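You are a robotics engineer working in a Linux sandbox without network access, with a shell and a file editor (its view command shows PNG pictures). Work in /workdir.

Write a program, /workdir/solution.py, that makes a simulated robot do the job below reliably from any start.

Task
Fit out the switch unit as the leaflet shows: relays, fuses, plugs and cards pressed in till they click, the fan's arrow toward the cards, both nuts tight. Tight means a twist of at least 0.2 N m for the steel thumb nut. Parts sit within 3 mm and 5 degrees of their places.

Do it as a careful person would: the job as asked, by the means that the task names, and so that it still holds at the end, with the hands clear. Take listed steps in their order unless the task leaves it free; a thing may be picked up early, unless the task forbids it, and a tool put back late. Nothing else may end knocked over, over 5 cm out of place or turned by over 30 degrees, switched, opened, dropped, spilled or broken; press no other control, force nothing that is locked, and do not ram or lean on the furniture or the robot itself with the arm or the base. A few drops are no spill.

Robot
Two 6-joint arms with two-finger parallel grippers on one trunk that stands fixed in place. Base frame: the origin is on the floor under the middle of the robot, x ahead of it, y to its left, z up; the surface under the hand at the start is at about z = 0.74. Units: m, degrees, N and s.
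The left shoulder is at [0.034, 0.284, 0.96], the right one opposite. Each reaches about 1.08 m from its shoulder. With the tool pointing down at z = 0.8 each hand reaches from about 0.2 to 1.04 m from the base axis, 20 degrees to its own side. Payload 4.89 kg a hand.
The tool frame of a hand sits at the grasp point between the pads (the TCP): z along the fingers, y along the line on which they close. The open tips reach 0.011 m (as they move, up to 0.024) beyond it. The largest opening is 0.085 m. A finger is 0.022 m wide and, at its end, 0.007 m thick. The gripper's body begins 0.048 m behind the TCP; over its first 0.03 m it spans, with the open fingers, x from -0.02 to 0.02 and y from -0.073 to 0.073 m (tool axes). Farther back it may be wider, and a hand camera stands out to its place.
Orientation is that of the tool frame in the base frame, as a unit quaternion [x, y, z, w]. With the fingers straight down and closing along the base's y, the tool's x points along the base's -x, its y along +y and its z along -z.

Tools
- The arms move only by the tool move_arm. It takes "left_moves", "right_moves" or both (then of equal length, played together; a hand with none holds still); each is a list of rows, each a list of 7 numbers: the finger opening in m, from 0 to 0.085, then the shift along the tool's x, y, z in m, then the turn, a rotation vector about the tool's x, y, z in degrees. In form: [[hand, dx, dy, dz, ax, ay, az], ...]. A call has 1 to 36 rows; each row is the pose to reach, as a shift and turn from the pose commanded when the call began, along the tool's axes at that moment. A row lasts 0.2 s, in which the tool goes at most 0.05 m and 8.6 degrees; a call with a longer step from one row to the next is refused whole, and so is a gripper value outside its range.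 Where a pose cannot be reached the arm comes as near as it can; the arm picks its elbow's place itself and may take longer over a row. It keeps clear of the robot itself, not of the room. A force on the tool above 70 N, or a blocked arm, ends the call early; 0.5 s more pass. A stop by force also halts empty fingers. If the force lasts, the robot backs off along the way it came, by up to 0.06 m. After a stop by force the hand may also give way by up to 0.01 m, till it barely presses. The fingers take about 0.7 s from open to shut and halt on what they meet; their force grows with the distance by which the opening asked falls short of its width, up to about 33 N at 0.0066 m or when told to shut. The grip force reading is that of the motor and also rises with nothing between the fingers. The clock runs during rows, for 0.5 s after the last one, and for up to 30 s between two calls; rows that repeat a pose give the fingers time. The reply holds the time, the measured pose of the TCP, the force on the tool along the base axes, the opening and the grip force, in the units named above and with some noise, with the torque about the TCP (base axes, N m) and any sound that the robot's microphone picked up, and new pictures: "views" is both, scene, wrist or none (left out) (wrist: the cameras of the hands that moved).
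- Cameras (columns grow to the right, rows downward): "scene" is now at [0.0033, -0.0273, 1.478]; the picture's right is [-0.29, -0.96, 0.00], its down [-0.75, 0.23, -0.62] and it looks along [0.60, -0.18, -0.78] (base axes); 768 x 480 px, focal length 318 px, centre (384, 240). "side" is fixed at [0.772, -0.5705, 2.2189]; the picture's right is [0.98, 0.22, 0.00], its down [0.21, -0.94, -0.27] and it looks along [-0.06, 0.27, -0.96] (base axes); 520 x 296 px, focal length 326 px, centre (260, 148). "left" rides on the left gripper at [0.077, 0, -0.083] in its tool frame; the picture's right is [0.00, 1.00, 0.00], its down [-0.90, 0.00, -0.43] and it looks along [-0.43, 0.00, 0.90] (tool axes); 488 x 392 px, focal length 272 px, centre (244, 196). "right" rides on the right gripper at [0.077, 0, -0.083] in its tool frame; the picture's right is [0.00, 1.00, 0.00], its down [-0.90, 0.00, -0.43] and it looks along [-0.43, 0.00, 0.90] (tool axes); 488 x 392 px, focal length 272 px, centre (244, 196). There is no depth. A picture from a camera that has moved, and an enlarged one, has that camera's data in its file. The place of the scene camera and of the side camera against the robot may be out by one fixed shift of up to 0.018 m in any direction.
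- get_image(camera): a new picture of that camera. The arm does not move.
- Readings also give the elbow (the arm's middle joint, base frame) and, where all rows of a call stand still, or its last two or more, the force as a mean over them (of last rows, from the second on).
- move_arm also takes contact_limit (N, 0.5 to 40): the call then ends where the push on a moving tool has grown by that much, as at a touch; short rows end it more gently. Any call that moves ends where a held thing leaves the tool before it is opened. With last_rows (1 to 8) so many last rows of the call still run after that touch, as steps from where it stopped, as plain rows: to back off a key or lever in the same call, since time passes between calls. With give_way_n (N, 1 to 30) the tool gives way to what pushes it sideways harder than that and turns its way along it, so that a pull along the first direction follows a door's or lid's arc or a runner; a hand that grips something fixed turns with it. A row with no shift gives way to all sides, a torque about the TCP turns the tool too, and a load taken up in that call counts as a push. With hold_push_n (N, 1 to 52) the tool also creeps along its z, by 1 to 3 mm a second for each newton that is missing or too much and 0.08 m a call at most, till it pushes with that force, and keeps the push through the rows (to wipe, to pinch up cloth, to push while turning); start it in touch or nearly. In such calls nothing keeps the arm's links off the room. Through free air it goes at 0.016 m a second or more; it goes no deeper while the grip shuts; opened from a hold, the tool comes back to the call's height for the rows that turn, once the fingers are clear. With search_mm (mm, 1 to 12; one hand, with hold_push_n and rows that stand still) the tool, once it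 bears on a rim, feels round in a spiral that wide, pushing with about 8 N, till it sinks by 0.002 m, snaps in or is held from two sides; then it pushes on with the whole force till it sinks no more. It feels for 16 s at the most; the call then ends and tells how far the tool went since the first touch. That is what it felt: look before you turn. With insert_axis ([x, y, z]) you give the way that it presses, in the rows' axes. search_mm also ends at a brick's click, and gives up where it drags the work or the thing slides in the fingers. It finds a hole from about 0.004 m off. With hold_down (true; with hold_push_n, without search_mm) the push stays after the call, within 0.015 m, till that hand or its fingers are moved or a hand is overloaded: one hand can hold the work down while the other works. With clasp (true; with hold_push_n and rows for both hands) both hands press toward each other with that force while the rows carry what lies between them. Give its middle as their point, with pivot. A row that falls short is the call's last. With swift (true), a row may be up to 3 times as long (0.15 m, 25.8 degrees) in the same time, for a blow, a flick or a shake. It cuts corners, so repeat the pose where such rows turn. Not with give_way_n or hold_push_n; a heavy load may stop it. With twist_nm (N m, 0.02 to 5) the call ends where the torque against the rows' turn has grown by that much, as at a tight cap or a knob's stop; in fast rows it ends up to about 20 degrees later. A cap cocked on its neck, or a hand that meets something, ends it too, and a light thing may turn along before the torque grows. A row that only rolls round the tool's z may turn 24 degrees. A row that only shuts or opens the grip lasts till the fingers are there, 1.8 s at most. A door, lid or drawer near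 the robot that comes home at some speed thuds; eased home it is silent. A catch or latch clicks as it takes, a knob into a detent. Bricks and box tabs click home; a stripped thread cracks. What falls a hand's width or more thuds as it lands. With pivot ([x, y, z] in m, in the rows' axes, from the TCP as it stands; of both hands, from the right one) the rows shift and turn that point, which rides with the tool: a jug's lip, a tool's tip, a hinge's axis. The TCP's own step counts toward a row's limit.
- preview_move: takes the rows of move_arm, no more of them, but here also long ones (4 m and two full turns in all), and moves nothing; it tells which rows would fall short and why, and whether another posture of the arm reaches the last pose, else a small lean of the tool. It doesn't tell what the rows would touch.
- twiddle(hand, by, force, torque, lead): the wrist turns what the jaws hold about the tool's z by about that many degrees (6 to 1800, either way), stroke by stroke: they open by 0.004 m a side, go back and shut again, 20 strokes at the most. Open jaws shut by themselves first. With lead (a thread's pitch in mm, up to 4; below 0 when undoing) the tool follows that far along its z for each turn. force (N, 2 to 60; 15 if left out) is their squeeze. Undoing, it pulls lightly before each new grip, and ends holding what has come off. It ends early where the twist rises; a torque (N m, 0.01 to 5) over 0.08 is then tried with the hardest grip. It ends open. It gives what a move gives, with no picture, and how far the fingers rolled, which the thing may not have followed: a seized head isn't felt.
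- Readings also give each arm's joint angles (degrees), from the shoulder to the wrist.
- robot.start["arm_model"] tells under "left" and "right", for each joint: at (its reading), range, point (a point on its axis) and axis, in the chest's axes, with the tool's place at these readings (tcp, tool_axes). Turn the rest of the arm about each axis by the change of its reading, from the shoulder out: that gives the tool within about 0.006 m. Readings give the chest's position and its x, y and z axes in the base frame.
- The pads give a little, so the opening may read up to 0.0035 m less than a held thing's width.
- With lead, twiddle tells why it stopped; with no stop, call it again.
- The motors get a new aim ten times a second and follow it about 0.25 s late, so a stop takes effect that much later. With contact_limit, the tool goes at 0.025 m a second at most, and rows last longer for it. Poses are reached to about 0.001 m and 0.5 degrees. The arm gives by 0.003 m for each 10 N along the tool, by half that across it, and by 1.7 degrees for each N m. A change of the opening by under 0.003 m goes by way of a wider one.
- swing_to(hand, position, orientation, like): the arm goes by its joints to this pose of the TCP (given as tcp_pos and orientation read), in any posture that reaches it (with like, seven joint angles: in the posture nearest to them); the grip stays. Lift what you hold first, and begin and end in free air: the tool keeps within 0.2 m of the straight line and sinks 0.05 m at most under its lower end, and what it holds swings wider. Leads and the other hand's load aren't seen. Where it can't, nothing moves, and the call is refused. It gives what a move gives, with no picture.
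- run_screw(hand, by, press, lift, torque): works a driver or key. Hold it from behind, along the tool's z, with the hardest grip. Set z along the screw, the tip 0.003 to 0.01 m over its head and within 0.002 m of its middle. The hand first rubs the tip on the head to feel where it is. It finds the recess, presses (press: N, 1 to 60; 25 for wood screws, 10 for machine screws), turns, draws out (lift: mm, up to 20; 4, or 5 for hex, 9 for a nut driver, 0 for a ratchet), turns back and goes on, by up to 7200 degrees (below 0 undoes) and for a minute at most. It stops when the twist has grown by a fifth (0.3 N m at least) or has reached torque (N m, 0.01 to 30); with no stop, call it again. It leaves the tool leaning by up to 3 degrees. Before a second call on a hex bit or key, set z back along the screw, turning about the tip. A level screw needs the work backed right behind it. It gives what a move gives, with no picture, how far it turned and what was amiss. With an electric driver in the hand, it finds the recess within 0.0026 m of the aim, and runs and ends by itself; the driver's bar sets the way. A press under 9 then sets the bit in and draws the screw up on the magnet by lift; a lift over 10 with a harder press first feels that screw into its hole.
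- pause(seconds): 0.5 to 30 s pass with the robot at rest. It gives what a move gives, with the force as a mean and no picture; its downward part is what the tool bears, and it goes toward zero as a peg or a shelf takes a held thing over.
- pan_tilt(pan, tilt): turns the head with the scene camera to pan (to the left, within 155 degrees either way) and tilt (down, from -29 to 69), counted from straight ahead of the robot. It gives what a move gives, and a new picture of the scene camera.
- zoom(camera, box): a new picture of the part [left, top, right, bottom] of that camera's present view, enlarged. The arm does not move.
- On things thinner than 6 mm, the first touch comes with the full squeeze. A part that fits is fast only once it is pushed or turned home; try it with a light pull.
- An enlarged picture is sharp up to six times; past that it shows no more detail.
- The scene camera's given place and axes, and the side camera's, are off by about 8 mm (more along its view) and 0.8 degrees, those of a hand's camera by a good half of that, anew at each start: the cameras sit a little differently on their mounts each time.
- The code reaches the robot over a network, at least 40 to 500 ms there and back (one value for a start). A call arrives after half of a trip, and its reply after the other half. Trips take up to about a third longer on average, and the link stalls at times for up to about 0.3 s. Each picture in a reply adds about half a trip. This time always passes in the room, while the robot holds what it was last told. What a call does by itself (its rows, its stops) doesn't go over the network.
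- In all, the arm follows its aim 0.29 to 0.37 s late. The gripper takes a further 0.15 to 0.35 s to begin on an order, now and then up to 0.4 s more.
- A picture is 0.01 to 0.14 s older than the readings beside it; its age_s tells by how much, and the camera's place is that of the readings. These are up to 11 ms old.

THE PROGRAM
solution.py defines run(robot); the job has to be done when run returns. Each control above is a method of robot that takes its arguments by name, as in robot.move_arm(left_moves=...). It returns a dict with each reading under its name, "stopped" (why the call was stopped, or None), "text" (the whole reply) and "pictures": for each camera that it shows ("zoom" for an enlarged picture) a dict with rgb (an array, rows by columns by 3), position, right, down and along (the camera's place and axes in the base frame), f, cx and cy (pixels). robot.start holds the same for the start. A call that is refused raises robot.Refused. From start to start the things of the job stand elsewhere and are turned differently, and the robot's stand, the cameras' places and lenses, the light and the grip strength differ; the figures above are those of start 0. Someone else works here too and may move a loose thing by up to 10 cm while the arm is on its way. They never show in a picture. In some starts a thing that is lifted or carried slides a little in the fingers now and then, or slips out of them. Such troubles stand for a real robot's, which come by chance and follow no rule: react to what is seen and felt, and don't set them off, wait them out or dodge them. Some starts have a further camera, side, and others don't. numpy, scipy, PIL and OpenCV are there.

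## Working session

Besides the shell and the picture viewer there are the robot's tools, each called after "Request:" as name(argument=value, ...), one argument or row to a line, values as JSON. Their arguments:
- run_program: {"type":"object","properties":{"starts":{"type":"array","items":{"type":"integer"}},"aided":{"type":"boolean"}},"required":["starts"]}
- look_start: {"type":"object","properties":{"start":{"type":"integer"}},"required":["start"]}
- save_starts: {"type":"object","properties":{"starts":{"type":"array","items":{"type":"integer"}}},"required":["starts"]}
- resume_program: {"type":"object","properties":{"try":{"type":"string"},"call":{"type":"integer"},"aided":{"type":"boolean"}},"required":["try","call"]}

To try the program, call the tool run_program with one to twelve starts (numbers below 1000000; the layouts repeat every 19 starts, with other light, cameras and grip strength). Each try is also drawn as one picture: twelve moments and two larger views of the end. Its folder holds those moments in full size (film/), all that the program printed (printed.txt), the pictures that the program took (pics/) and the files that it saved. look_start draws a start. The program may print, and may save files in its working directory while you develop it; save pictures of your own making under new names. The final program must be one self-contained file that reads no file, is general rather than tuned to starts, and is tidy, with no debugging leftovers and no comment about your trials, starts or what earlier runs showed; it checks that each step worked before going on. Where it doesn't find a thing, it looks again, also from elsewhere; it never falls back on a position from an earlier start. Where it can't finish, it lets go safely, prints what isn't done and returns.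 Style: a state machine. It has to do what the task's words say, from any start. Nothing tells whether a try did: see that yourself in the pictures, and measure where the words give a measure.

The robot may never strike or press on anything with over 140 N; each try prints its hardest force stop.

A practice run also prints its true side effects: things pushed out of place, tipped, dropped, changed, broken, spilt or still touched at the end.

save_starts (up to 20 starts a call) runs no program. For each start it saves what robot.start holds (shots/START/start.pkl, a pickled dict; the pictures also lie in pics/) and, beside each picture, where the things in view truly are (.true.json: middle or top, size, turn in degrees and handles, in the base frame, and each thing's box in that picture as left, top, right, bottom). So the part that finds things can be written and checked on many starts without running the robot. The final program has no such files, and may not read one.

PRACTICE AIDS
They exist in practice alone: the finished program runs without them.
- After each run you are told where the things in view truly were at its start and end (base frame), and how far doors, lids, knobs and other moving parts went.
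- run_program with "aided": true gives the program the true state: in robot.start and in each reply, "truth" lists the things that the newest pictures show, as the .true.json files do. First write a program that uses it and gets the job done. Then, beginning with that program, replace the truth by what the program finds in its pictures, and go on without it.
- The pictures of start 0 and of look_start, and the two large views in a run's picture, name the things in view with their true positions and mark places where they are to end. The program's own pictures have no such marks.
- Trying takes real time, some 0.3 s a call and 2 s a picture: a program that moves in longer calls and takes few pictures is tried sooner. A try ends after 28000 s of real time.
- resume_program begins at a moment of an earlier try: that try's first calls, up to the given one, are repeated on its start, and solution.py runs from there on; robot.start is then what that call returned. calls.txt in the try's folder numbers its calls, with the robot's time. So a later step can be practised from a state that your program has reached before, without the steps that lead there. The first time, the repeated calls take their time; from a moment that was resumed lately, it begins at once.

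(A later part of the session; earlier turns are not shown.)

Request:
run_program(
  starts=[0,1,2,6,8,10,11,12,13,16,17,18],
  aided=true,
)

```text
start 0: the program ran to its end; ended at 63 s after 47 calls; force stops 0; side effects: none; picture: runs/011_start0/film.png
truly, at the start (base frame, m): black fan cassette middle [0.568, -0.233, 0.77], turned 25.0 degrees; grey air filter middle [0.661, -0.53, 0.774], turned -111.0 degrees; blue retaining bar middle [0.586, -0.647, 0.745], turned 36.0 degrees; orange relay middle [0.863, 0.016, 0.763], turned -25.0 degrees; blue relay middle [0.698, 0.31, 0.751], turned -95.0 degrees; orange relay middle [0.915, 0.175, 0.763], turned -118.0 degrees; blue relay middle [0.83, 0.218, 0.763], turned -147.0 degrees; orange blade fuse middle [0.985, 0.095, 0.744], turned 27.0 degrees; red blade fuse middle [0.551, -0.024, 0.744], turned -29.0 degrees; yellow blade fuse middle [0.568, 0.288, 0.744], turned 164.0 degrees; blue blade fuse middle [0.702, 0.054, 0.748], turned -84.0 degrees; long link plug middle [0.468, 0.199, 0.758], turned 13.0 degrees; short link plug middle [0.777, 0.043, 0.758], turned -61.0 degrees; medium link plug middle [0.563, 0.047, 0.758], turned -5.0 degrees; red plug-in card middle [0.687, -0.461, 0.789], turned -111.0 degrees; white plug-in card middle [0.674, -0.496, 0.789], turned -111.0 degrees
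truly, at the end (base frame, m): black fan cassette middle [0.568, -0.233, 0.77], turned 25.0 degrees; grey air filter middle [0.661, -0.53, 0.774], turned -111.0 degrees; blue retaining bar middle [0.586, -0.647, 0.745], turned 36.0 degrees; orange relay middle [0.863, 0.016, 0.763], turned -25.0 degrees; blue relay middle [0.698, 0.31, 0.751], turned -95.0 degrees; orange relay middle [0.915, 0.175, 0.763], turned -118.0 degrees; blue relay middle [0.83, 0.218, 0.763], turned -147.0 degrees; orange blade fuse middle [0.985, 0.095, 0.744], turned 27.0 degrees; red blade fuse middle [0.551, -0.024, 0.744], turned -29.0 degrees; yellow blade fuse middle [0.568, 0.288, 0.744], turned 164.0 degrees; blue blade fuse middle [0.702, 0.054, 0.748], turned -84.0 degrees; long link plug middle [0.468, 0.199, 0.758], turned 13.0 degrees; short link plug middle [0.777, 0.043, 0.758], turned -61.0 degrees; medium link plug middle [0.563, 0.047, 0.758], turned -5.0 degrees; red plug-in card middle [0.687, -0.461, 0.789], turned -111.0 degrees; white plug-in card middle [0.674, -0.496, 0.789], turned -111.0 degrees
rough [ 0.7257 -0.147   0.7707]
unit [ 0.7049 -0.1509  0.7708] [  0.   0. -90.] t 31.0
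t 63.3

start 1: the program crashed; ended at 31 s after 22 calls; force stops 0; side effects: none; picture: runs/011_start1/film.png
truly, at the start (base frame, m): black fan cassette middle [0.465, 0.067, 0.77], turned -35.0 degrees; grey air filter middle [0.75, -0.194, 0.774], turned -93.0 degrees; blue retaining bar middle [0.637, -0.077, 0.745], turned -93.0 degrees; orange relay middle [0.436, 0.484, 0.763], turned -141.0 degrees; blue relay middle [0.879, 0.556, 0.763], turned 27.0 degrees; orange relay middle [0.535, 0.57, 0.763], turned -81.0 degrees; blue relay middle [0.559, 0.203, 0.763], turned 47.0 degrees; orange blade fuse middle [0.54, 0.649, 0.744], turned 74.0 degrees; red blade fuse middle [0.829, 0.367, 0.744], turned 153.0 degrees; yellow blade fuse middle [0.572, 0.344, 0.744], turned 63.0 degrees; blue blade fuse middle [0.705, 0.689, 0.744], turned 4.0 degrees; long link plug middle [0.788, 0.457, 0.758], turned 131.0 degrees; short link plug middle [0.873, 0.509, 0.758], turned 153.0 degrees; medium link plug middle [0.577, 0.464, 0.758], turned 101.0 degrees; red plug-in card middle [0.754, -0.121, 0.789], turned -93.0 degrees; white plug-in card middle [0.752, -0.158, 0.789], turned -93.0 degrees
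truly, at the end (base frame, m): black fan cassette middle [0.465, 0.067, 0.77], turned -35.0 degrees; grey air filter middle [0.75, -0.194, 0.774], turned -93.0 degrees; blue retaining bar middle [0.637, -0.077, 0.745], turned -93.0 degrees; orange relay middle [0.436, 0.484, 0.763], turned -141.0 degrees; blue relay middle [0.879, 0.556, 0.763], turned 27.0 degrees; orange relay middle [0.535, 0.57, 0.763], turned -81.0 degrees; blue relay middle [0.559, 0.203, 0.763], turned 47.0 degrees; orange blade fuse middle [0.54, 0.649, 0.744], turned 74.0 degrees; red blade fuse middle [0.829, 0.367, 0.744], turned 153.0 degrees; yellow blade fuse middle [0.572, 0.344, 0.744], turned 63.0 degrees; blue blade fuse middle [0.705, 0.689, 0.744], turned 4.0 degrees; long link plug middle [0.788, 0.457, 0.758], turned 131.0 degrees; short link plug middle [0.873, 0.509, 0.758], turned 153.0 degrees; medium link plug middle [0.577, 0.464, 0.758], turned 101.0 degrees; red plug-in card middle [0.754, -0.121, 0.789], turned -93.0 degrees; white plug-in card middle [0.752, -0.158, 0.789], turned -93.0 degrees
rough [0.7184 0.2294 0.7709]
Traceback (most recent call last):
  File "solution.py", line 975, in run
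    try: main(r)
         ~~~~^^^
  File "solution.py", line 980, in main
    views=calibrate(pilot)
  File "solution.py", line 943, in calibrate
    raise Setback("the unit doesn't look as it should")
<run_path>.Setback: the unit doesn't look as it should

start 2: the program ran to its end; ended at 79 s after 47 calls; force stops 0; side effects: none; picture: runs/011_start2/film.png
truly, at the start (base frame, m): black fan cassette middle [0.526, -0.329, 0.77], turned -61.0 degrees; grey air filter middle [0.766, -0.494, 0.774], turned -93.0 degrees; blue retaining bar middle [0.653, -0.404, 0.745], turned -72.0 degrees; orange relay middle [0.491, 0.215, 0.763], turned -91.0 degrees; blue relay middle [0.511, 0.137, 0.763], turned -14.0 degrees; orange relay middle [0.728, 0.153, 0.763], turned 19.0 degrees; blue relay middle [0.596, -0.009, 0.763], turned 1.0 degrees; orange blade fuse middle [0.698, 0.21, 0.744], turned 151.0 degrees; red blade fuse middle [0.544, 0.061, 0.744], turned -43.0 degrees; yellow blade fuse middle [0.565, 0.133, 0.744], turned 67.0 degrees; blue blade fuse middle [0.67, 0.369, 0.762], turned -95.0 degrees; long link plug middle [0.806, 0.168, 0.758], turned -155.0 degrees; short link plug middle [0.931, 0.309, 0.758], turned -36.0 degrees; medium link plug middle [0.854, 0.146, 0.758], turned 165.0 degrees; red plug-in card middle [0.769, -0.421, 0.789], turned -93.0 degrees; white plug-in card middle [0.768, -0.458, 0.789], turned -93.0 degrees
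truly, at the end (base frame, m): black fan cassette middle [0.526, -0.329, 0.77], turned -61.0 degrees; grey air filter middle [0.766, -0.494, 0.774], turned -93.0 degrees; blue retaining bar middle [0.653, -0.404, 0.745], turned -72.0 degrees; orange relay middle [0.491, 0.215, 0.763], turned -91.0 degrees; blue relay middle [0.511, 0.137, 0.763], turned -14.0 degrees; orange relay middle [0.728, 0.153, 0.763], turned 19.0 degrees; blue relay middle [0.596, -0.009, 0.763], turned 1.0 degrees; orange blade fuse middle [0.698, 0.21, 0.744], turned 151.0 degrees; red blade fuse middle [0.544, 0.061, 0.744], turned -43.0 degrees; yellow blade fuse middle [0.565, 0.133, 0.744], turned 67.0 degrees; blue blade fuse middle [0.67, 0.369, 0.762], turned -95.0 degrees; long link plug middle [0.806, 0.168, 0.758], turned -155.0 degrees; short link plug middle [0.931, 0.309, 0.758], turned -36.0 degrees; medium link plug middle [0.854, 0.146, 0.758], turned 165.0 degrees; red plug-in card middle [0.769, -0.421, 0.789], turned -93.0 degrees; white plug-in card middle [0.768, -0.458, 0.789], turned -93.0 degrees
rough [ 0.7133 -0.0693  0.7706]
unit [ 0.7049 -0.0512  0.7701] [  0.   0. -90.] t 38.9
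t 78.7

start 6: the program ran to its end; ended at 72 s after 46 calls; force stops 0; side effects: none; picture: runs/011_start6/film.png
truly, at the start (base frame, m): black fan cassette middle [0.471, -0.273, 0.77], turned 78.0 degrees; grey air filter middle [0.716, -0.354, 0.774], turned -88.0 degrees; blue retaining bar middle [0.589, -0.297, 0.745], turned -93.0 degrees; orange relay middle [0.522, 0.415, 0.763], turned -20.0 degrees; blue relay middle [0.613, 0.508, 0.763], turned 65.0 degrees; orange relay middle [0.47, 0.144, 0.763], turned -132.0 degrees; blue relay middle [0.412, 0.25, 0.763], turned 131.0 degrees; orange blade fuse middle [0.892, 0.404, 0.744], turned 91.0 degrees; red blade fuse middle [0.644, 0.249, 0.749], turned -24.0 degrees; yellow blade fuse middle [0.54, 0.105, 0.744], turned -9.0 degrees; blue blade fuse middle [0.538, 0.175, 0.744], turned -144.0 degrees; long link plug middle [0.894, 0.29, 0.758], turned 140.0 degrees; short link plug middle [0.864, 0.35, 0.758], turned 138.0 degrees; medium link plug middle [0.845, 0.253, 0.758], turned 177.0 degrees; red plug-in card middle [0.713, -0.281, 0.789], turned -88.0 degrees; white plug-in card middle [0.715, -0.318, 0.789], turned -88.0 degrees
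truly, at the end (base frame, m): black fan cassette middle [0.471, -0.273, 0.77], turned 78.0 degrees; grey air filter middle [0.716, -0.354, 0.774], turned -88.0 degrees; blue retaining bar middle [0.589, -0.297, 0.745], turned -93.0 degrees; orange relay middle [0.522, 0.415, 0.763], turned -20.0 degrees; blue relay middle [0.613, 0.508, 0.763], turned 65.0 degrees; orange relay middle [0.47, 0.144, 0.763], turned -132.0 degrees; blue relay middle [0.412, 0.25, 0.763], turned 131.0 degrees; orange blade fuse middle [0.892, 0.404, 0.744], turned 91.0 degrees; red blade fuse middle [0.644, 0.249, 0.749], turned -24.0 degrees; yellow blade fuse middle [0.54, 0.105, 0.744], turned -9.0 degrees; blue blade fuse middle [0.538, 0.175, 0.744], turned -144.0 degrees; long link plug middle [0.894, 0.29, 0.758], turned 140.0 degrees; medium link plug middle [0.845, 0.253, 0.758], turned 177.0 degrees; red plug-in card middle [0.713, -0.281, 0.789], turned -88.0 degrees; white plug-in card middle [0.715, -0.318, 0.789], turned -88.0 degrees; yellow plug-in card middle [0.71, -0.207, 0.789], turned -88.0 degrees
rough [0.6875 0.039  0.7707]
unit [0.655  0.0489 0.7709] [  0.     0.   -89.99] t 38.9
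t 71.7

start 8: the program ran to its end; ended at 68 s after 47 calls; force stops 0; side effects: none; picture: runs/011_start8/film.png
truly, at the start (base frame, m): black fan cassette middle [0.517, -0.059, 0.77], turned 178.0 degrees; grey air filter middle [0.776, -0.45, 0.774], turned -69.0 degrees; blue retaining bar middle [0.801, -0.515, 0.745], turned -177.0 degrees; orange relay middle [0.664, 0.144, 0.754], turned -92.0 degrees; blue relay middle [0.822, 0.141, 0.763], turned -97.0 degrees; orange relay middle [0.467, 0.068, 0.763], turned 154.0 degrees; blue relay middle [0.948, 0.127, 0.763], turned -113.0 degrees; orange blade fuse middle [0.601, 0.144, 0.744], turned 176.0 degrees; red blade fuse middle [0.46, 0.012, 0.744], turned 35.0 degrees; yellow blade fuse middle [0.511, 0.411, 0.744], turned -45.0 degrees; blue blade fuse middle [0.596, 0.333, 0.744], turned 176.0 degrees; long link plug middle [0.562, 0.03, 0.758], turned 116.0 degrees; short link plug middle [0.852, 0.392, 0.758], turned 48.0 degrees; medium link plug middle [0.422, 0.189, 0.758], turned -95.0 degrees; red plug-in card middle [0.75, -0.382, 0.789], turned -69.0 degrees; white plug-in card middle [0.763, -0.416, 0.789], turned -69.0 degrees
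truly, at the end (base frame, m): black fan cassette middle [0.517, -0.059, 0.77], turned 178.0 degrees; grey air filter middle [0.776, -0.45, 0.774], turned -69.0 degrees; blue retaining bar middle [0.801, -0.515, 0.745], turned -177.0 degrees; orange relay middle [0.664, 0.144, 0.754], turned -92.0 degrees; blue relay middle [0.822, 0.141, 0.763], turned -97.0 degrees; orange relay middle [0.467, 0.068, 0.763], turned 154.0 degrees; blue relay middle [0.948, 0.127, 0.763], turned -113.0 degrees; orange blade fuse middle [0.601, 0.144, 0.744], turned 176.0 degrees; red blade fuse middle [0.46, 0.012, 0.744], turned 35.0 degrees; yellow blade fuse middle [0.511, 0.411, 0.744], turned -45.0 degrees; blue blade fuse middle [0.596, 0.333, 0.744], turned 176.0 degrees; long link plug middle [0.562, 0.03, 0.758], turned 116.0 degrees; short link plug middle [0.852, 0.392, 0.758], turned 48.0 degrees; medium link plug middle [0.422, 0.189, 0.758], turned -95.0 degrees; red plug-in card middle [0.75, -0.382, 0.789], turned -69.0 degrees; white plug-in card middle [0.763, -0.416, 0.789], turned -69.0 degrees
rough [ 0.6989 -0.0384  0.7706]
unit [ 0.7051 -0.0511  0.7706] [  0.     0.   -89.98] t 32.9
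t 67.5

start 10: the program ran to its end; ended at 67 s after 46 calls; force stops 0; side effects: none; picture: runs/011_start10/film.png
truly, at the start (base frame, m): black fan cassette middle [0.532, -0.115, 0.77], turned -141.0 degrees; grey air filter middle [0.755, -0.373, 0.774], turned -98.0 degrees; blue retaining bar middle [0.586, -0.427, 0.745], turned 179.0 degrees; orange relay middle [0.677, 0.226, 0.759], turned -89.0 degrees; blue relay middle [0.551, 0.223, 0.763], turned -27.0 degrees; orange relay middle [0.942, 0.346, 0.763], turned -155.0 degrees; blue relay middle [0.865, 0.179, 0.763], turned 113.0 degrees; orange blade fuse middle [0.567, 0.341, 0.744], turned 19.0 degrees; red blade fuse middle [0.85, 0.26, 0.744], turned 131.0 degrees; yellow blade fuse middle [0.815, 0.211, 0.744], turned 23.0 degrees; blue blade fuse middle [0.492, 0.28, 0.744], turned 122.0 degrees; long link plug middle [0.847, 0.377, 0.758], turned 56.0 degrees; short link plug middle [0.546, 0.423, 0.758], turned 37.0 degrees; medium link plug middle [0.555, 0.174, 0.758], turned -104.0 degrees; red plug-in card middle [0.765, -0.301, 0.789], turned -98.0 degrees; white plug-in card middle [0.76, -0.337, 0.789], turned -98.0 degrees
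truly, at the end (base frame, m): black fan cassette middle [0.532, -0.115, 0.77], turned -141.0 degrees; blue retaining bar middle [0.586, -0.427, 0.745], turned 179.0 degrees; orange relay middle [0.677, 0.226, 0.759], turned -89.0 degrees; blue relay middle [0.551, 0.223, 0.763], turned -27.0 degrees; orange relay middle [0.942, 0.346, 0.763], turned -155.0 degrees; blue relay middle [0.865, 0.179, 0.763], turned 113.0 degrees; orange blade fuse middle [0.567, 0.341, 0.744], turned 19.0 degrees; red blade fuse middle [0.85, 0.26, 0.744], turned 131.0 degrees; yellow blade fuse middle [0.815, 0.211, 0.744], turned 23.0 degrees; blue blade fuse middle [0.492, 0.28, 0.744], turned 122.0 degrees; long link plug middle [0.847, 0.377, 0.758], turned 56.0 degrees; short link plug middle [0.546, 0.423, 0.758], turned 37.0 degrees; medium link plug middle [0.555, 0.174, 0.758], turned -104.0 degrees; yellow plug-in card middle [0.775, -0.227, 0.789], turned -98.0 degrees; black parts holder middle [0.705, 0.334, 0.748], turned -90.0 degrees
rough [0.6968 0.0017 0.7697]
unit [ 0.7049 -0.0009  0.7704] [ -0.    -0.   -90.06] t 35.8
t 66.2

start 11: the program ran to its end; ended at 66 s after 47 calls; force stops 0; side effects: none; picture: runs/011_start11/film.png
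truly, at the start (base frame, m): black fan cassette middle [0.473, -0.107, 0.77], turned 58.0 degrees; grey air filter middle [0.711, -0.369, 0.774], turned -97.0 degrees; blue retaining bar middle [0.438, -0.427, 0.745], turned -11.0 degrees; orange relay middle [0.849, 0.239, 0.763], turned -143.0 degrees; blue relay middle [0.468, 0.264, 0.763], turned -163.0 degrees; orange relay middle [0.581, 0.448, 0.763], turned -116.0 degrees; blue relay middle [0.446, 0.207, 0.763], turned -56.0 degrees; orange blade fuse middle [0.478, 0.016, 0.744], turned 40.0 degrees; red blade fuse middle [0.669, 0.203, 0.747], turned -149.0 degrees; yellow blade fuse middle [0.843, 0.337, 0.744], turned -112.0 degrees; blue blade fuse middle [0.582, 0.202, 0.744], turned -18.0 degrees; long link plug middle [0.878, 0.155, 0.758], turned 52.0 degrees; short link plug middle [0.418, 0.07, 0.758], turned 10.0 degrees; medium link plug middle [0.451, 0.359, 0.758], turned -166.0 degrees; red plug-in card middle [0.72, -0.296, 0.789], turned -97.0 degrees; white plug-in card middle [0.716, -0.333, 0.789], turned -97.0 degrees
truly, at the end (base frame, m): black fan cassette middle [0.473, -0.107, 0.77], turned 58.0 degrees; grey air filter middle [0.711, -0.369, 0.774], turned -97.0 degrees; blue retaining bar middle [0.438, -0.427, 0.745], turned -11.0 degrees; orange relay middle [0.849, 0.239, 0.763], turned -143.0 degrees; blue relay middle [0.468, 0.264, 0.763], turned -163.0 degrees; orange relay middle [0.581, 0.448, 0.763], turned -116.0 degrees; blue relay middle [0.446, 0.207, 0.763], turned -56.0 degrees; orange blade fuse middle [0.478, 0.016, 0.744], turned 40.0 degrees; red blade fuse middle [0.669, 0.203, 0.747], turned -149.0 degrees; yellow blade fuse middle [0.843, 0.337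, 0.744], turned -112.0 degrees; blue blade fuse middle [0.582, 0.202, 0.744], turned -18.0 degrees; long link plug middle [0.878, 0.155, 0.758], turned 52.0 degrees; short link plug middle [0.418, 0.07, 0.758], turned 10.0 degrees; medium link plug middle [0.451, 0.359, 0.758], turned -166.0 degrees; red plug-in card middle [0.72, -0.296, 0.789], turned -97.0 degrees; white plug-in card middle [0.716, -0.333, 0.789], turned -97.0 degrees
rough [ 6.509e-01 -5.000e-04  7.700e-01]
unit [ 0.6549 -0.0008  0.7698] [ -0.     0.   -89.94] t 33.1
t 65.8

start 12: the program ran to its end; ended at 77 s after 47 calls; force stops 0; side effects: none; picture: runs/011_start12/film.png
truly, at the start (base frame, m): black fan cassette middle [0.652, -0.215, 0.77], turned -15.0 degrees; grey air filter middle [0.724, -0.438, 0.774], turned -86.0 degrees; blue retaining bar middle [0.557, -0.486, 0.745], turned 68.0 degrees; orange relay middle [0.455, 0.38, 0.763], turned 39.0 degrees; blue relay middle [0.466, 0.155, 0.763], turned -158.0 degrees; orange relay middle [0.871, 0.204, 0.763], turned 161.0 degrees; blue relay middle [0.823, 0.19, 0.763], turned 123.0 degrees; orange blade fuse middle [0.5, 0.091, 0.744], turned 171.0 degrees; red blade fuse middle [0.527, 0.301, 0.744], turned -166.0 degrees; yellow blade fuse middle [0.702, 0.205, 0.747], turned -81.0 degrees; blue blade fuse middle [0.61, 0.357, 0.744], turned 106.0 degrees; long link plug middle [0.597, 0.014, 0.758], turned -167.0 degrees; short link plug middle [0.554, 0.098, 0.758], turned 168.0 degrees; medium link plug middle [0.946, 0.345, 0.758], turned -159.0 degrees; red plug-in card middle [0.719, -0.365, 0.789], turned -86.0 degrees; white plug-in card middle [0.721, -0.401, 0.789], turned -86.0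 degrees
truly, at the end (base frame, m): black fan cassette middle [0.652, -0.215, 0.77], turned -15.0 degrees; grey air filter middle [0.724, -0.438, 0.774], turned -86.0 degrees; blue retaining bar middle [0.557, -0.486, 0.745], turned 68.0 degrees; orange relay middle [0.455, 0.38, 0.763], turned 39.0 degrees; blue relay middle [0.466, 0.155, 0.763], turned -158.0 degrees; orange relay middle [0.871, 0.204, 0.763], turned 161.0 degrees; blue relay middle [0.823, 0.19, 0.763], turned 123.0 degrees; orange blade fuse middle [0.5, 0.091, 0.744], turned 171.0 degrees; red blade fuse middle [0.527, 0.301, 0.744], turned -166.0 degrees; yellow blade fuse middle [0.702, 0.205, 0.747], turned -81.0 degrees; blue blade fuse middle [0.61, 0.357, 0.744], turned 106.0 degrees; long link plug middle [0.597, 0.014, 0.758], turned -167.0 degrees; short link plug middle [0.554, 0.098, 0.758], turned 168.0 degrees; medium link plug middle [0.946, 0.345, 0.758], turned -159.0 degrees; red plug-in card middle [0.719, -0.365, 0.789], turned -86.0 degrees; white plug-in card middle [0.721, -0.401, 0.789], turned -86.0 degrees
rough [ 0.7043 -0.0028  0.7704]
unit [ 0.705  -0.0009  0.7697] [  0.     0.   -90.06] t 36.9
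t 76.5

start 13: the program ran to its end; ended at 69 s after 46 calls; force stops 0; side effects: none; picture: runs/011_start13/film.png
truly, at the start (base frame, m): black fan cassette middle [0.864, -0.381, 0.77], turned -152.0 degrees; grey air filter middle [0.69, -0.417, 0.774], turned -110.0 degrees; blue retaining bar middle [0.417, -0.249, 0.745], turned 104.0 degrees; orange relay middle [0.867, 0.168, 0.763], turned 40.0 degrees; blue relay middle [0.876, 0.231, 0.763], turned 12.0 degrees; orange relay middle [0.524, 0.29, 0.763], turned -125.0 degrees; blue relay middle [0.899, 0.412, 0.763], turned -6.0 degrees; orange blade fuse middle [0.956, 0.175, 0.744], turned -145.0 degrees; red blade fuse middle [0.601, 0.399, 0.744], turned -83.0 degrees; yellow blade fuse middle [0.823, -0.05, 0.744], turned 179.0 degrees; blue blade fuse middle [0.519, 0.093, 0.744], turned -30.0 degrees; long link plug middle [0.507, 0.403, 0.758], turned 125.0 degrees; short link plug middle [0.591, 0.141, 0.758], turned 37.0 degrees; medium link plug middle [0.682, 0.224, 0.747], turned 135.0 degrees; red plug-in card middle [0.715, -0.348, 0.789], turned -110.0 degrees; white plug-in card middle [0.703, -0.383, 0.789], turned -110.0 degrees
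truly, at the end (base frame, m): black fan cassette middle [0.864, -0.381, 0.77], turned -152.0 degrees; grey air filter middle [0.69, -0.417, 0.774], turned -110.0 degrees; blue retaining bar middle [0.417, -0.249, 0.745], turned 104.0 degrees; orange relay middle [0.867, 0.168, 0.763], turned 40.0 degrees; blue relay middle [0.876, 0.231, 0.763], turned 12.0 degrees; orange relay middle [0.524, 0.29, 0.763], turned -125.0 degrees; blue relay middle [0.899, 0.412, 0.763], turned -6.0 degrees; orange blade fuse middle [0.956, 0.175, 0.744], turned -145.0 degrees; red blade fuse middle [0.601, 0.399, 0.744], turned -83.0 degrees; yellow blade fuse middle [0.823, -0.05, 0.744], turned 179.0 degrees; blue blade fuse middle [0.519, 0.093, 0.744], turned -30.0 degrees; long link plug middle [0.507, 0.403, 0.758], turned 125.0 degrees; short link plug middle [0.591, 0.141, 0.758], turned 37.0 degrees; medium link plug middle [0.682, 0.224, 0.747], turned 135.0 degrees; red plug-in card middle [0.715, -0.348, 0.789], turned -110.0 degrees; white plug-in card middle [0.703, -0.383, 0.789], turned -110.0 degrees
rough [0.7122 0.0265 0.7697]
unit [ 0.7049 -0.001   0.7706] [  0.    -0.   -90.08] t 36.9
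t 68.5

start 16: the program ran to its end; ended at 66 s after 47 calls; force stops 0; side effects: none; picture: runs/011_start16/film.png
truly, at the start (base frame, m): black fan cassette middle [0.598, -0.067, 0.77], turned -132.0 degrees; grey air filter middle [0.821, -0.457, 0.774], turned -92.0 degrees; blue retaining bar middle [0.683, -0.377, 0.745], turned -102.0 degrees; orange relay middle [0.881, 0.18, 0.763], turned -130.0 degrees; blue relay middle [0.508, 0.204, 0.763], turned 49.0 degrees; orange relay middle [0.751, 0.396, 0.763], turned -17.0 degrees; blue relay middle [0.601, 0.186, 0.763], turned -148.0 degrees; orange blade fuse middle [0.621, 0.131, 0.744], turned 136.0 degrees; red blade fuse middle [0.554, 0.325, 0.744], turned 118.0 degrees; yellow blade fuse middle [0.696, 0.38, 0.744], turned -97.0 degrees; blue blade fuse middle [0.63, 0.327, 0.744], turned -74.0 degrees; long link plug middle [0.542, 0.03, 0.758], turned 178.0 degrees; short link plug middle [0.696, 0.414, 0.758], turned 21.0 degrees; medium link plug middle [0.906, 0.388, 0.758], turned 138.0 degrees; red plug-in card middle [0.823, -0.384, 0.789], turned -92.0 degrees; white plug-in card middle [0.822, -0.421, 0.789], turned -92.0 degrees
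truly, at the end (base frame, m): black fan cassette middle [0.598, -0.067, 0.77], turned -132.0 degrees; grey air filter middle [0.821, -0.457, 0.774], turned -92.0 degrees; blue retaining bar middle [0.683, -0.377, 0.745], turned -102.0 degrees; orange relay middle [0.881, 0.18, 0.763], turned -130.0 degrees; blue relay middle [0.508, 0.204, 0.763], turned 49.0 degrees; orange relay middle [0.751, 0.396, 0.763], turned -17.0 degrees; blue relay middle [0.601, 0.186, 0.763], turned -148.0 degrees; orange blade fuse middle [0.621, 0.131, 0.744], turned 136.0 degrees; red blade fuse middle [0.554, 0.325, 0.744], turned 118.0 degrees; yellow blade fuse middle [0.696, 0.38, 0.744], turned -97.0 degrees; blue blade fuse middle [0.63, 0.327, 0.744], turned -74.0 degrees; long link plug middle [0.542, 0.03, 0.758], turned 178.0 degrees; short link plug middle [0.696, 0.414, 0.758], turned 21.0 degrees; medium link plug middle [0.906, 0.388, 0.758], turned 138.0 degrees; red plug-in card middle [0.823, -0.384, 0.789], turned -92.0 degrees; white plug-in card middle [0.822, -0.421, 0.789], turned -92.0 degrees
rough [ 0.767  -0.0681  0.7709]
unit [ 0.7552 -0.051   0.7704] [  0.     0.   -90.01] t 32.9
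t 65.6

start 17: the program ran to its end; ended at 69 s after 47 calls; force stops 0; side effects: none; picture: runs/011_start17/film.png
truly, at the start (base frame, m): black fan cassette middle [0.647, -0.196, 0.77], turned -113.0 degrees; grey air filter middle [0.808, -0.421, 0.774], turned -93.0 degrees; blue retaining bar middle [0.657, -0.422, 0.745], turned -91.0 degrees; orange relay middle [0.827, 0.196, 0.763], turned 71.0 degrees; blue relay middle [0.613, 0.302, 0.763], turned 141.0 degrees; orange relay middle [0.994, 0.392, 0.763], turned 104.0 degrees; blue relay middle [0.985, 0.208, 0.763], turned 89.0 degrees; red blade fuse middle [0.737, 0.452, 0.744], turned 77.0 degrees; yellow blade fuse middle [0.574, 0.116, 0.744], turned -95.0 degrees; blue blade fuse middle [0.617, 0.199, 0.744], turned -172.0 degrees; long link plug middle [0.504, 0.401, 0.758], turned 123.0 degrees; short link plug middle [0.644, 0.098, 0.758], turned 121.0 degrees; medium link plug middle [0.63, 0.147, 0.758], turned 180.0 degrees; red plug-in card middle [0.812, -0.347, 0.789], turned -93.0 degrees; white plug-in card middle [0.81, -0.384, 0.789], turned -93.0 degrees; yellow plug-in card middle [0.817, -0.273, 0.789], turned -93.0 degrees
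truly, at the end (base frame, m): black fan cassette middle [0.647, -0.196, 0.77], turned -113.0 degrees; grey air filter middle [0.808, -0.421, 0.774], turned -93.0 degrees; blue retaining bar middle [0.657, -0.422, 0.745], turned -91.0 degrees; orange relay middle [0.827, 0.196, 0.763], turned 71.0 degrees; blue relay middle [0.613, 0.302, 0.763], turned 141.0 degrees; orange relay middle [0.994, 0.392, 0.763], turned 104.0 degrees; blue relay middle [0.985, 0.208, 0.763], turned 89.0 degrees; red blade fuse middle [0.737, 0.452, 0.744], turned 77.0 degrees; yellow blade fuse middle [0.574, 0.116, 0.744], turned -95.0 degrees; blue blade fuse middle [0.617, 0.199, 0.744], turned -172.0 degrees; long link plug middle [0.504, 0.401, 0.758], turned 123.0 degrees; short link plug middle [0.644, 0.098, 0.758], turned 121.0 degrees; medium link plug middle [0.63, 0.147, 0.758], turned 180.0 degrees; red plug-in card middle [0.812, -0.347, 0.789], turned -93.0 degrees; white plug-in card middle [0.81, -0.384, 0.789], turned -93.0 degrees; yellow plug-in card middle [0.817, -0.273, 0.789], turned -93.0 degrees
rough [ 7.560e-01 -1.000e-04  7.704e-01]
unit [ 0.7549 -0.001   0.7698] [ -0.  -0. -90.] t 34.4
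t 68.9

start 18: the program ran to its end; ended at 77 s after 47 calls; force stops 0; side effects: none; picture: runs/011_start18/film.png
truly, at the start (base frame, m): black fan cassette middle [0.467, -0.16, 0.77], turned 128.0 degrees; grey air filter middle [0.664, -0.6, 0.774], turned -94.0 degrees; blue retaining bar middle [0.419, -0.371, 0.745], turned -89.0 degrees; orange relay middle [0.786, 0.012, 0.763], turned -64.0 degrees; blue relay middle [0.451, 0.003, 0.763], turned -154.0 degrees; orange relay middle [0.819, 0.195, 0.763], turned -175.0 degrees; blue relay middle [0.821, 0.282, 0.763], turned 44.0 degrees; orange blade fuse middle [0.518, -0.053, 0.744], turned 99.0 degrees; red blade fuse middle [0.465, 0.08, 0.744], turned 165.0 degrees; yellow blade fuse middle [0.734, 0.051, 0.744], turned -1.0 degrees; blue blade fuse middle [0.434, -0.064, 0.744], turned -25.0 degrees; long link plug middle [0.791, 0.063, 0.758], turned -130.0 degrees; short link plug middle [0.618, 0.049, 0.758], turned -28.0 degrees; medium link plug middle [0.706, 0.066, 0.749], turned 172.0 degrees; red plug-in card middle [0.668, -0.527, 0.789], turned -94.0 degrees; white plug-in card middle [0.666, -0.564, 0.789], turned -94.0 degrees
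truly, at the end (base frame, m): black fan cassette middle [0.467, -0.16, 0.77], turned 128.0 degrees; grey air filter middle [0.664, -0.6, 0.774], turned -94.0 degrees; blue retaining bar middle [0.419, -0.371, 0.745], turned -89.0 degrees; orange relay middle [0.786, 0.012, 0.763], turned -64.0 degrees; blue relay middle [0.451, 0.003, 0.763], turned -154.0 degrees; orange relay middle [0.819, 0.195, 0.763], turned -175.0 degrees; blue relay middle [0.821, 0.282, 0.763], turned 44.0 degrees; orange blade fuse middle [0.518, -0.053, 0.744], turned 99.0 degrees; red blade fuse middle [0.465, 0.08, 0.744], turned 165.0 degrees; yellow blade fuse middle [0.734, 0.051, 0.744], turned -1.0 degrees; blue blade fuse middle [0.434, -0.064, 0.744], turned -25.0 degrees; long link plug middle [0.791, 0.063, 0.758], turned -130.0 degrees; short link plug middle [0.618, 0.049, 0.758], turned -28.0 degrees; medium link plug middle [0.706, 0.066, 0.749], turned 172.0 degrees; red plug-in card middle [0.668, -0.527, 0.789], turned -94.0 degrees; white plug-in card middle [0.666, -0.564, 0.789], turned -94.0 degrees
rough [ 0.6527 -0.1574  0.77  ]
unit [ 0.6549 -0.1505  0.7697] [  0.     0.   -90.03] t 36.8
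t 76.9
```

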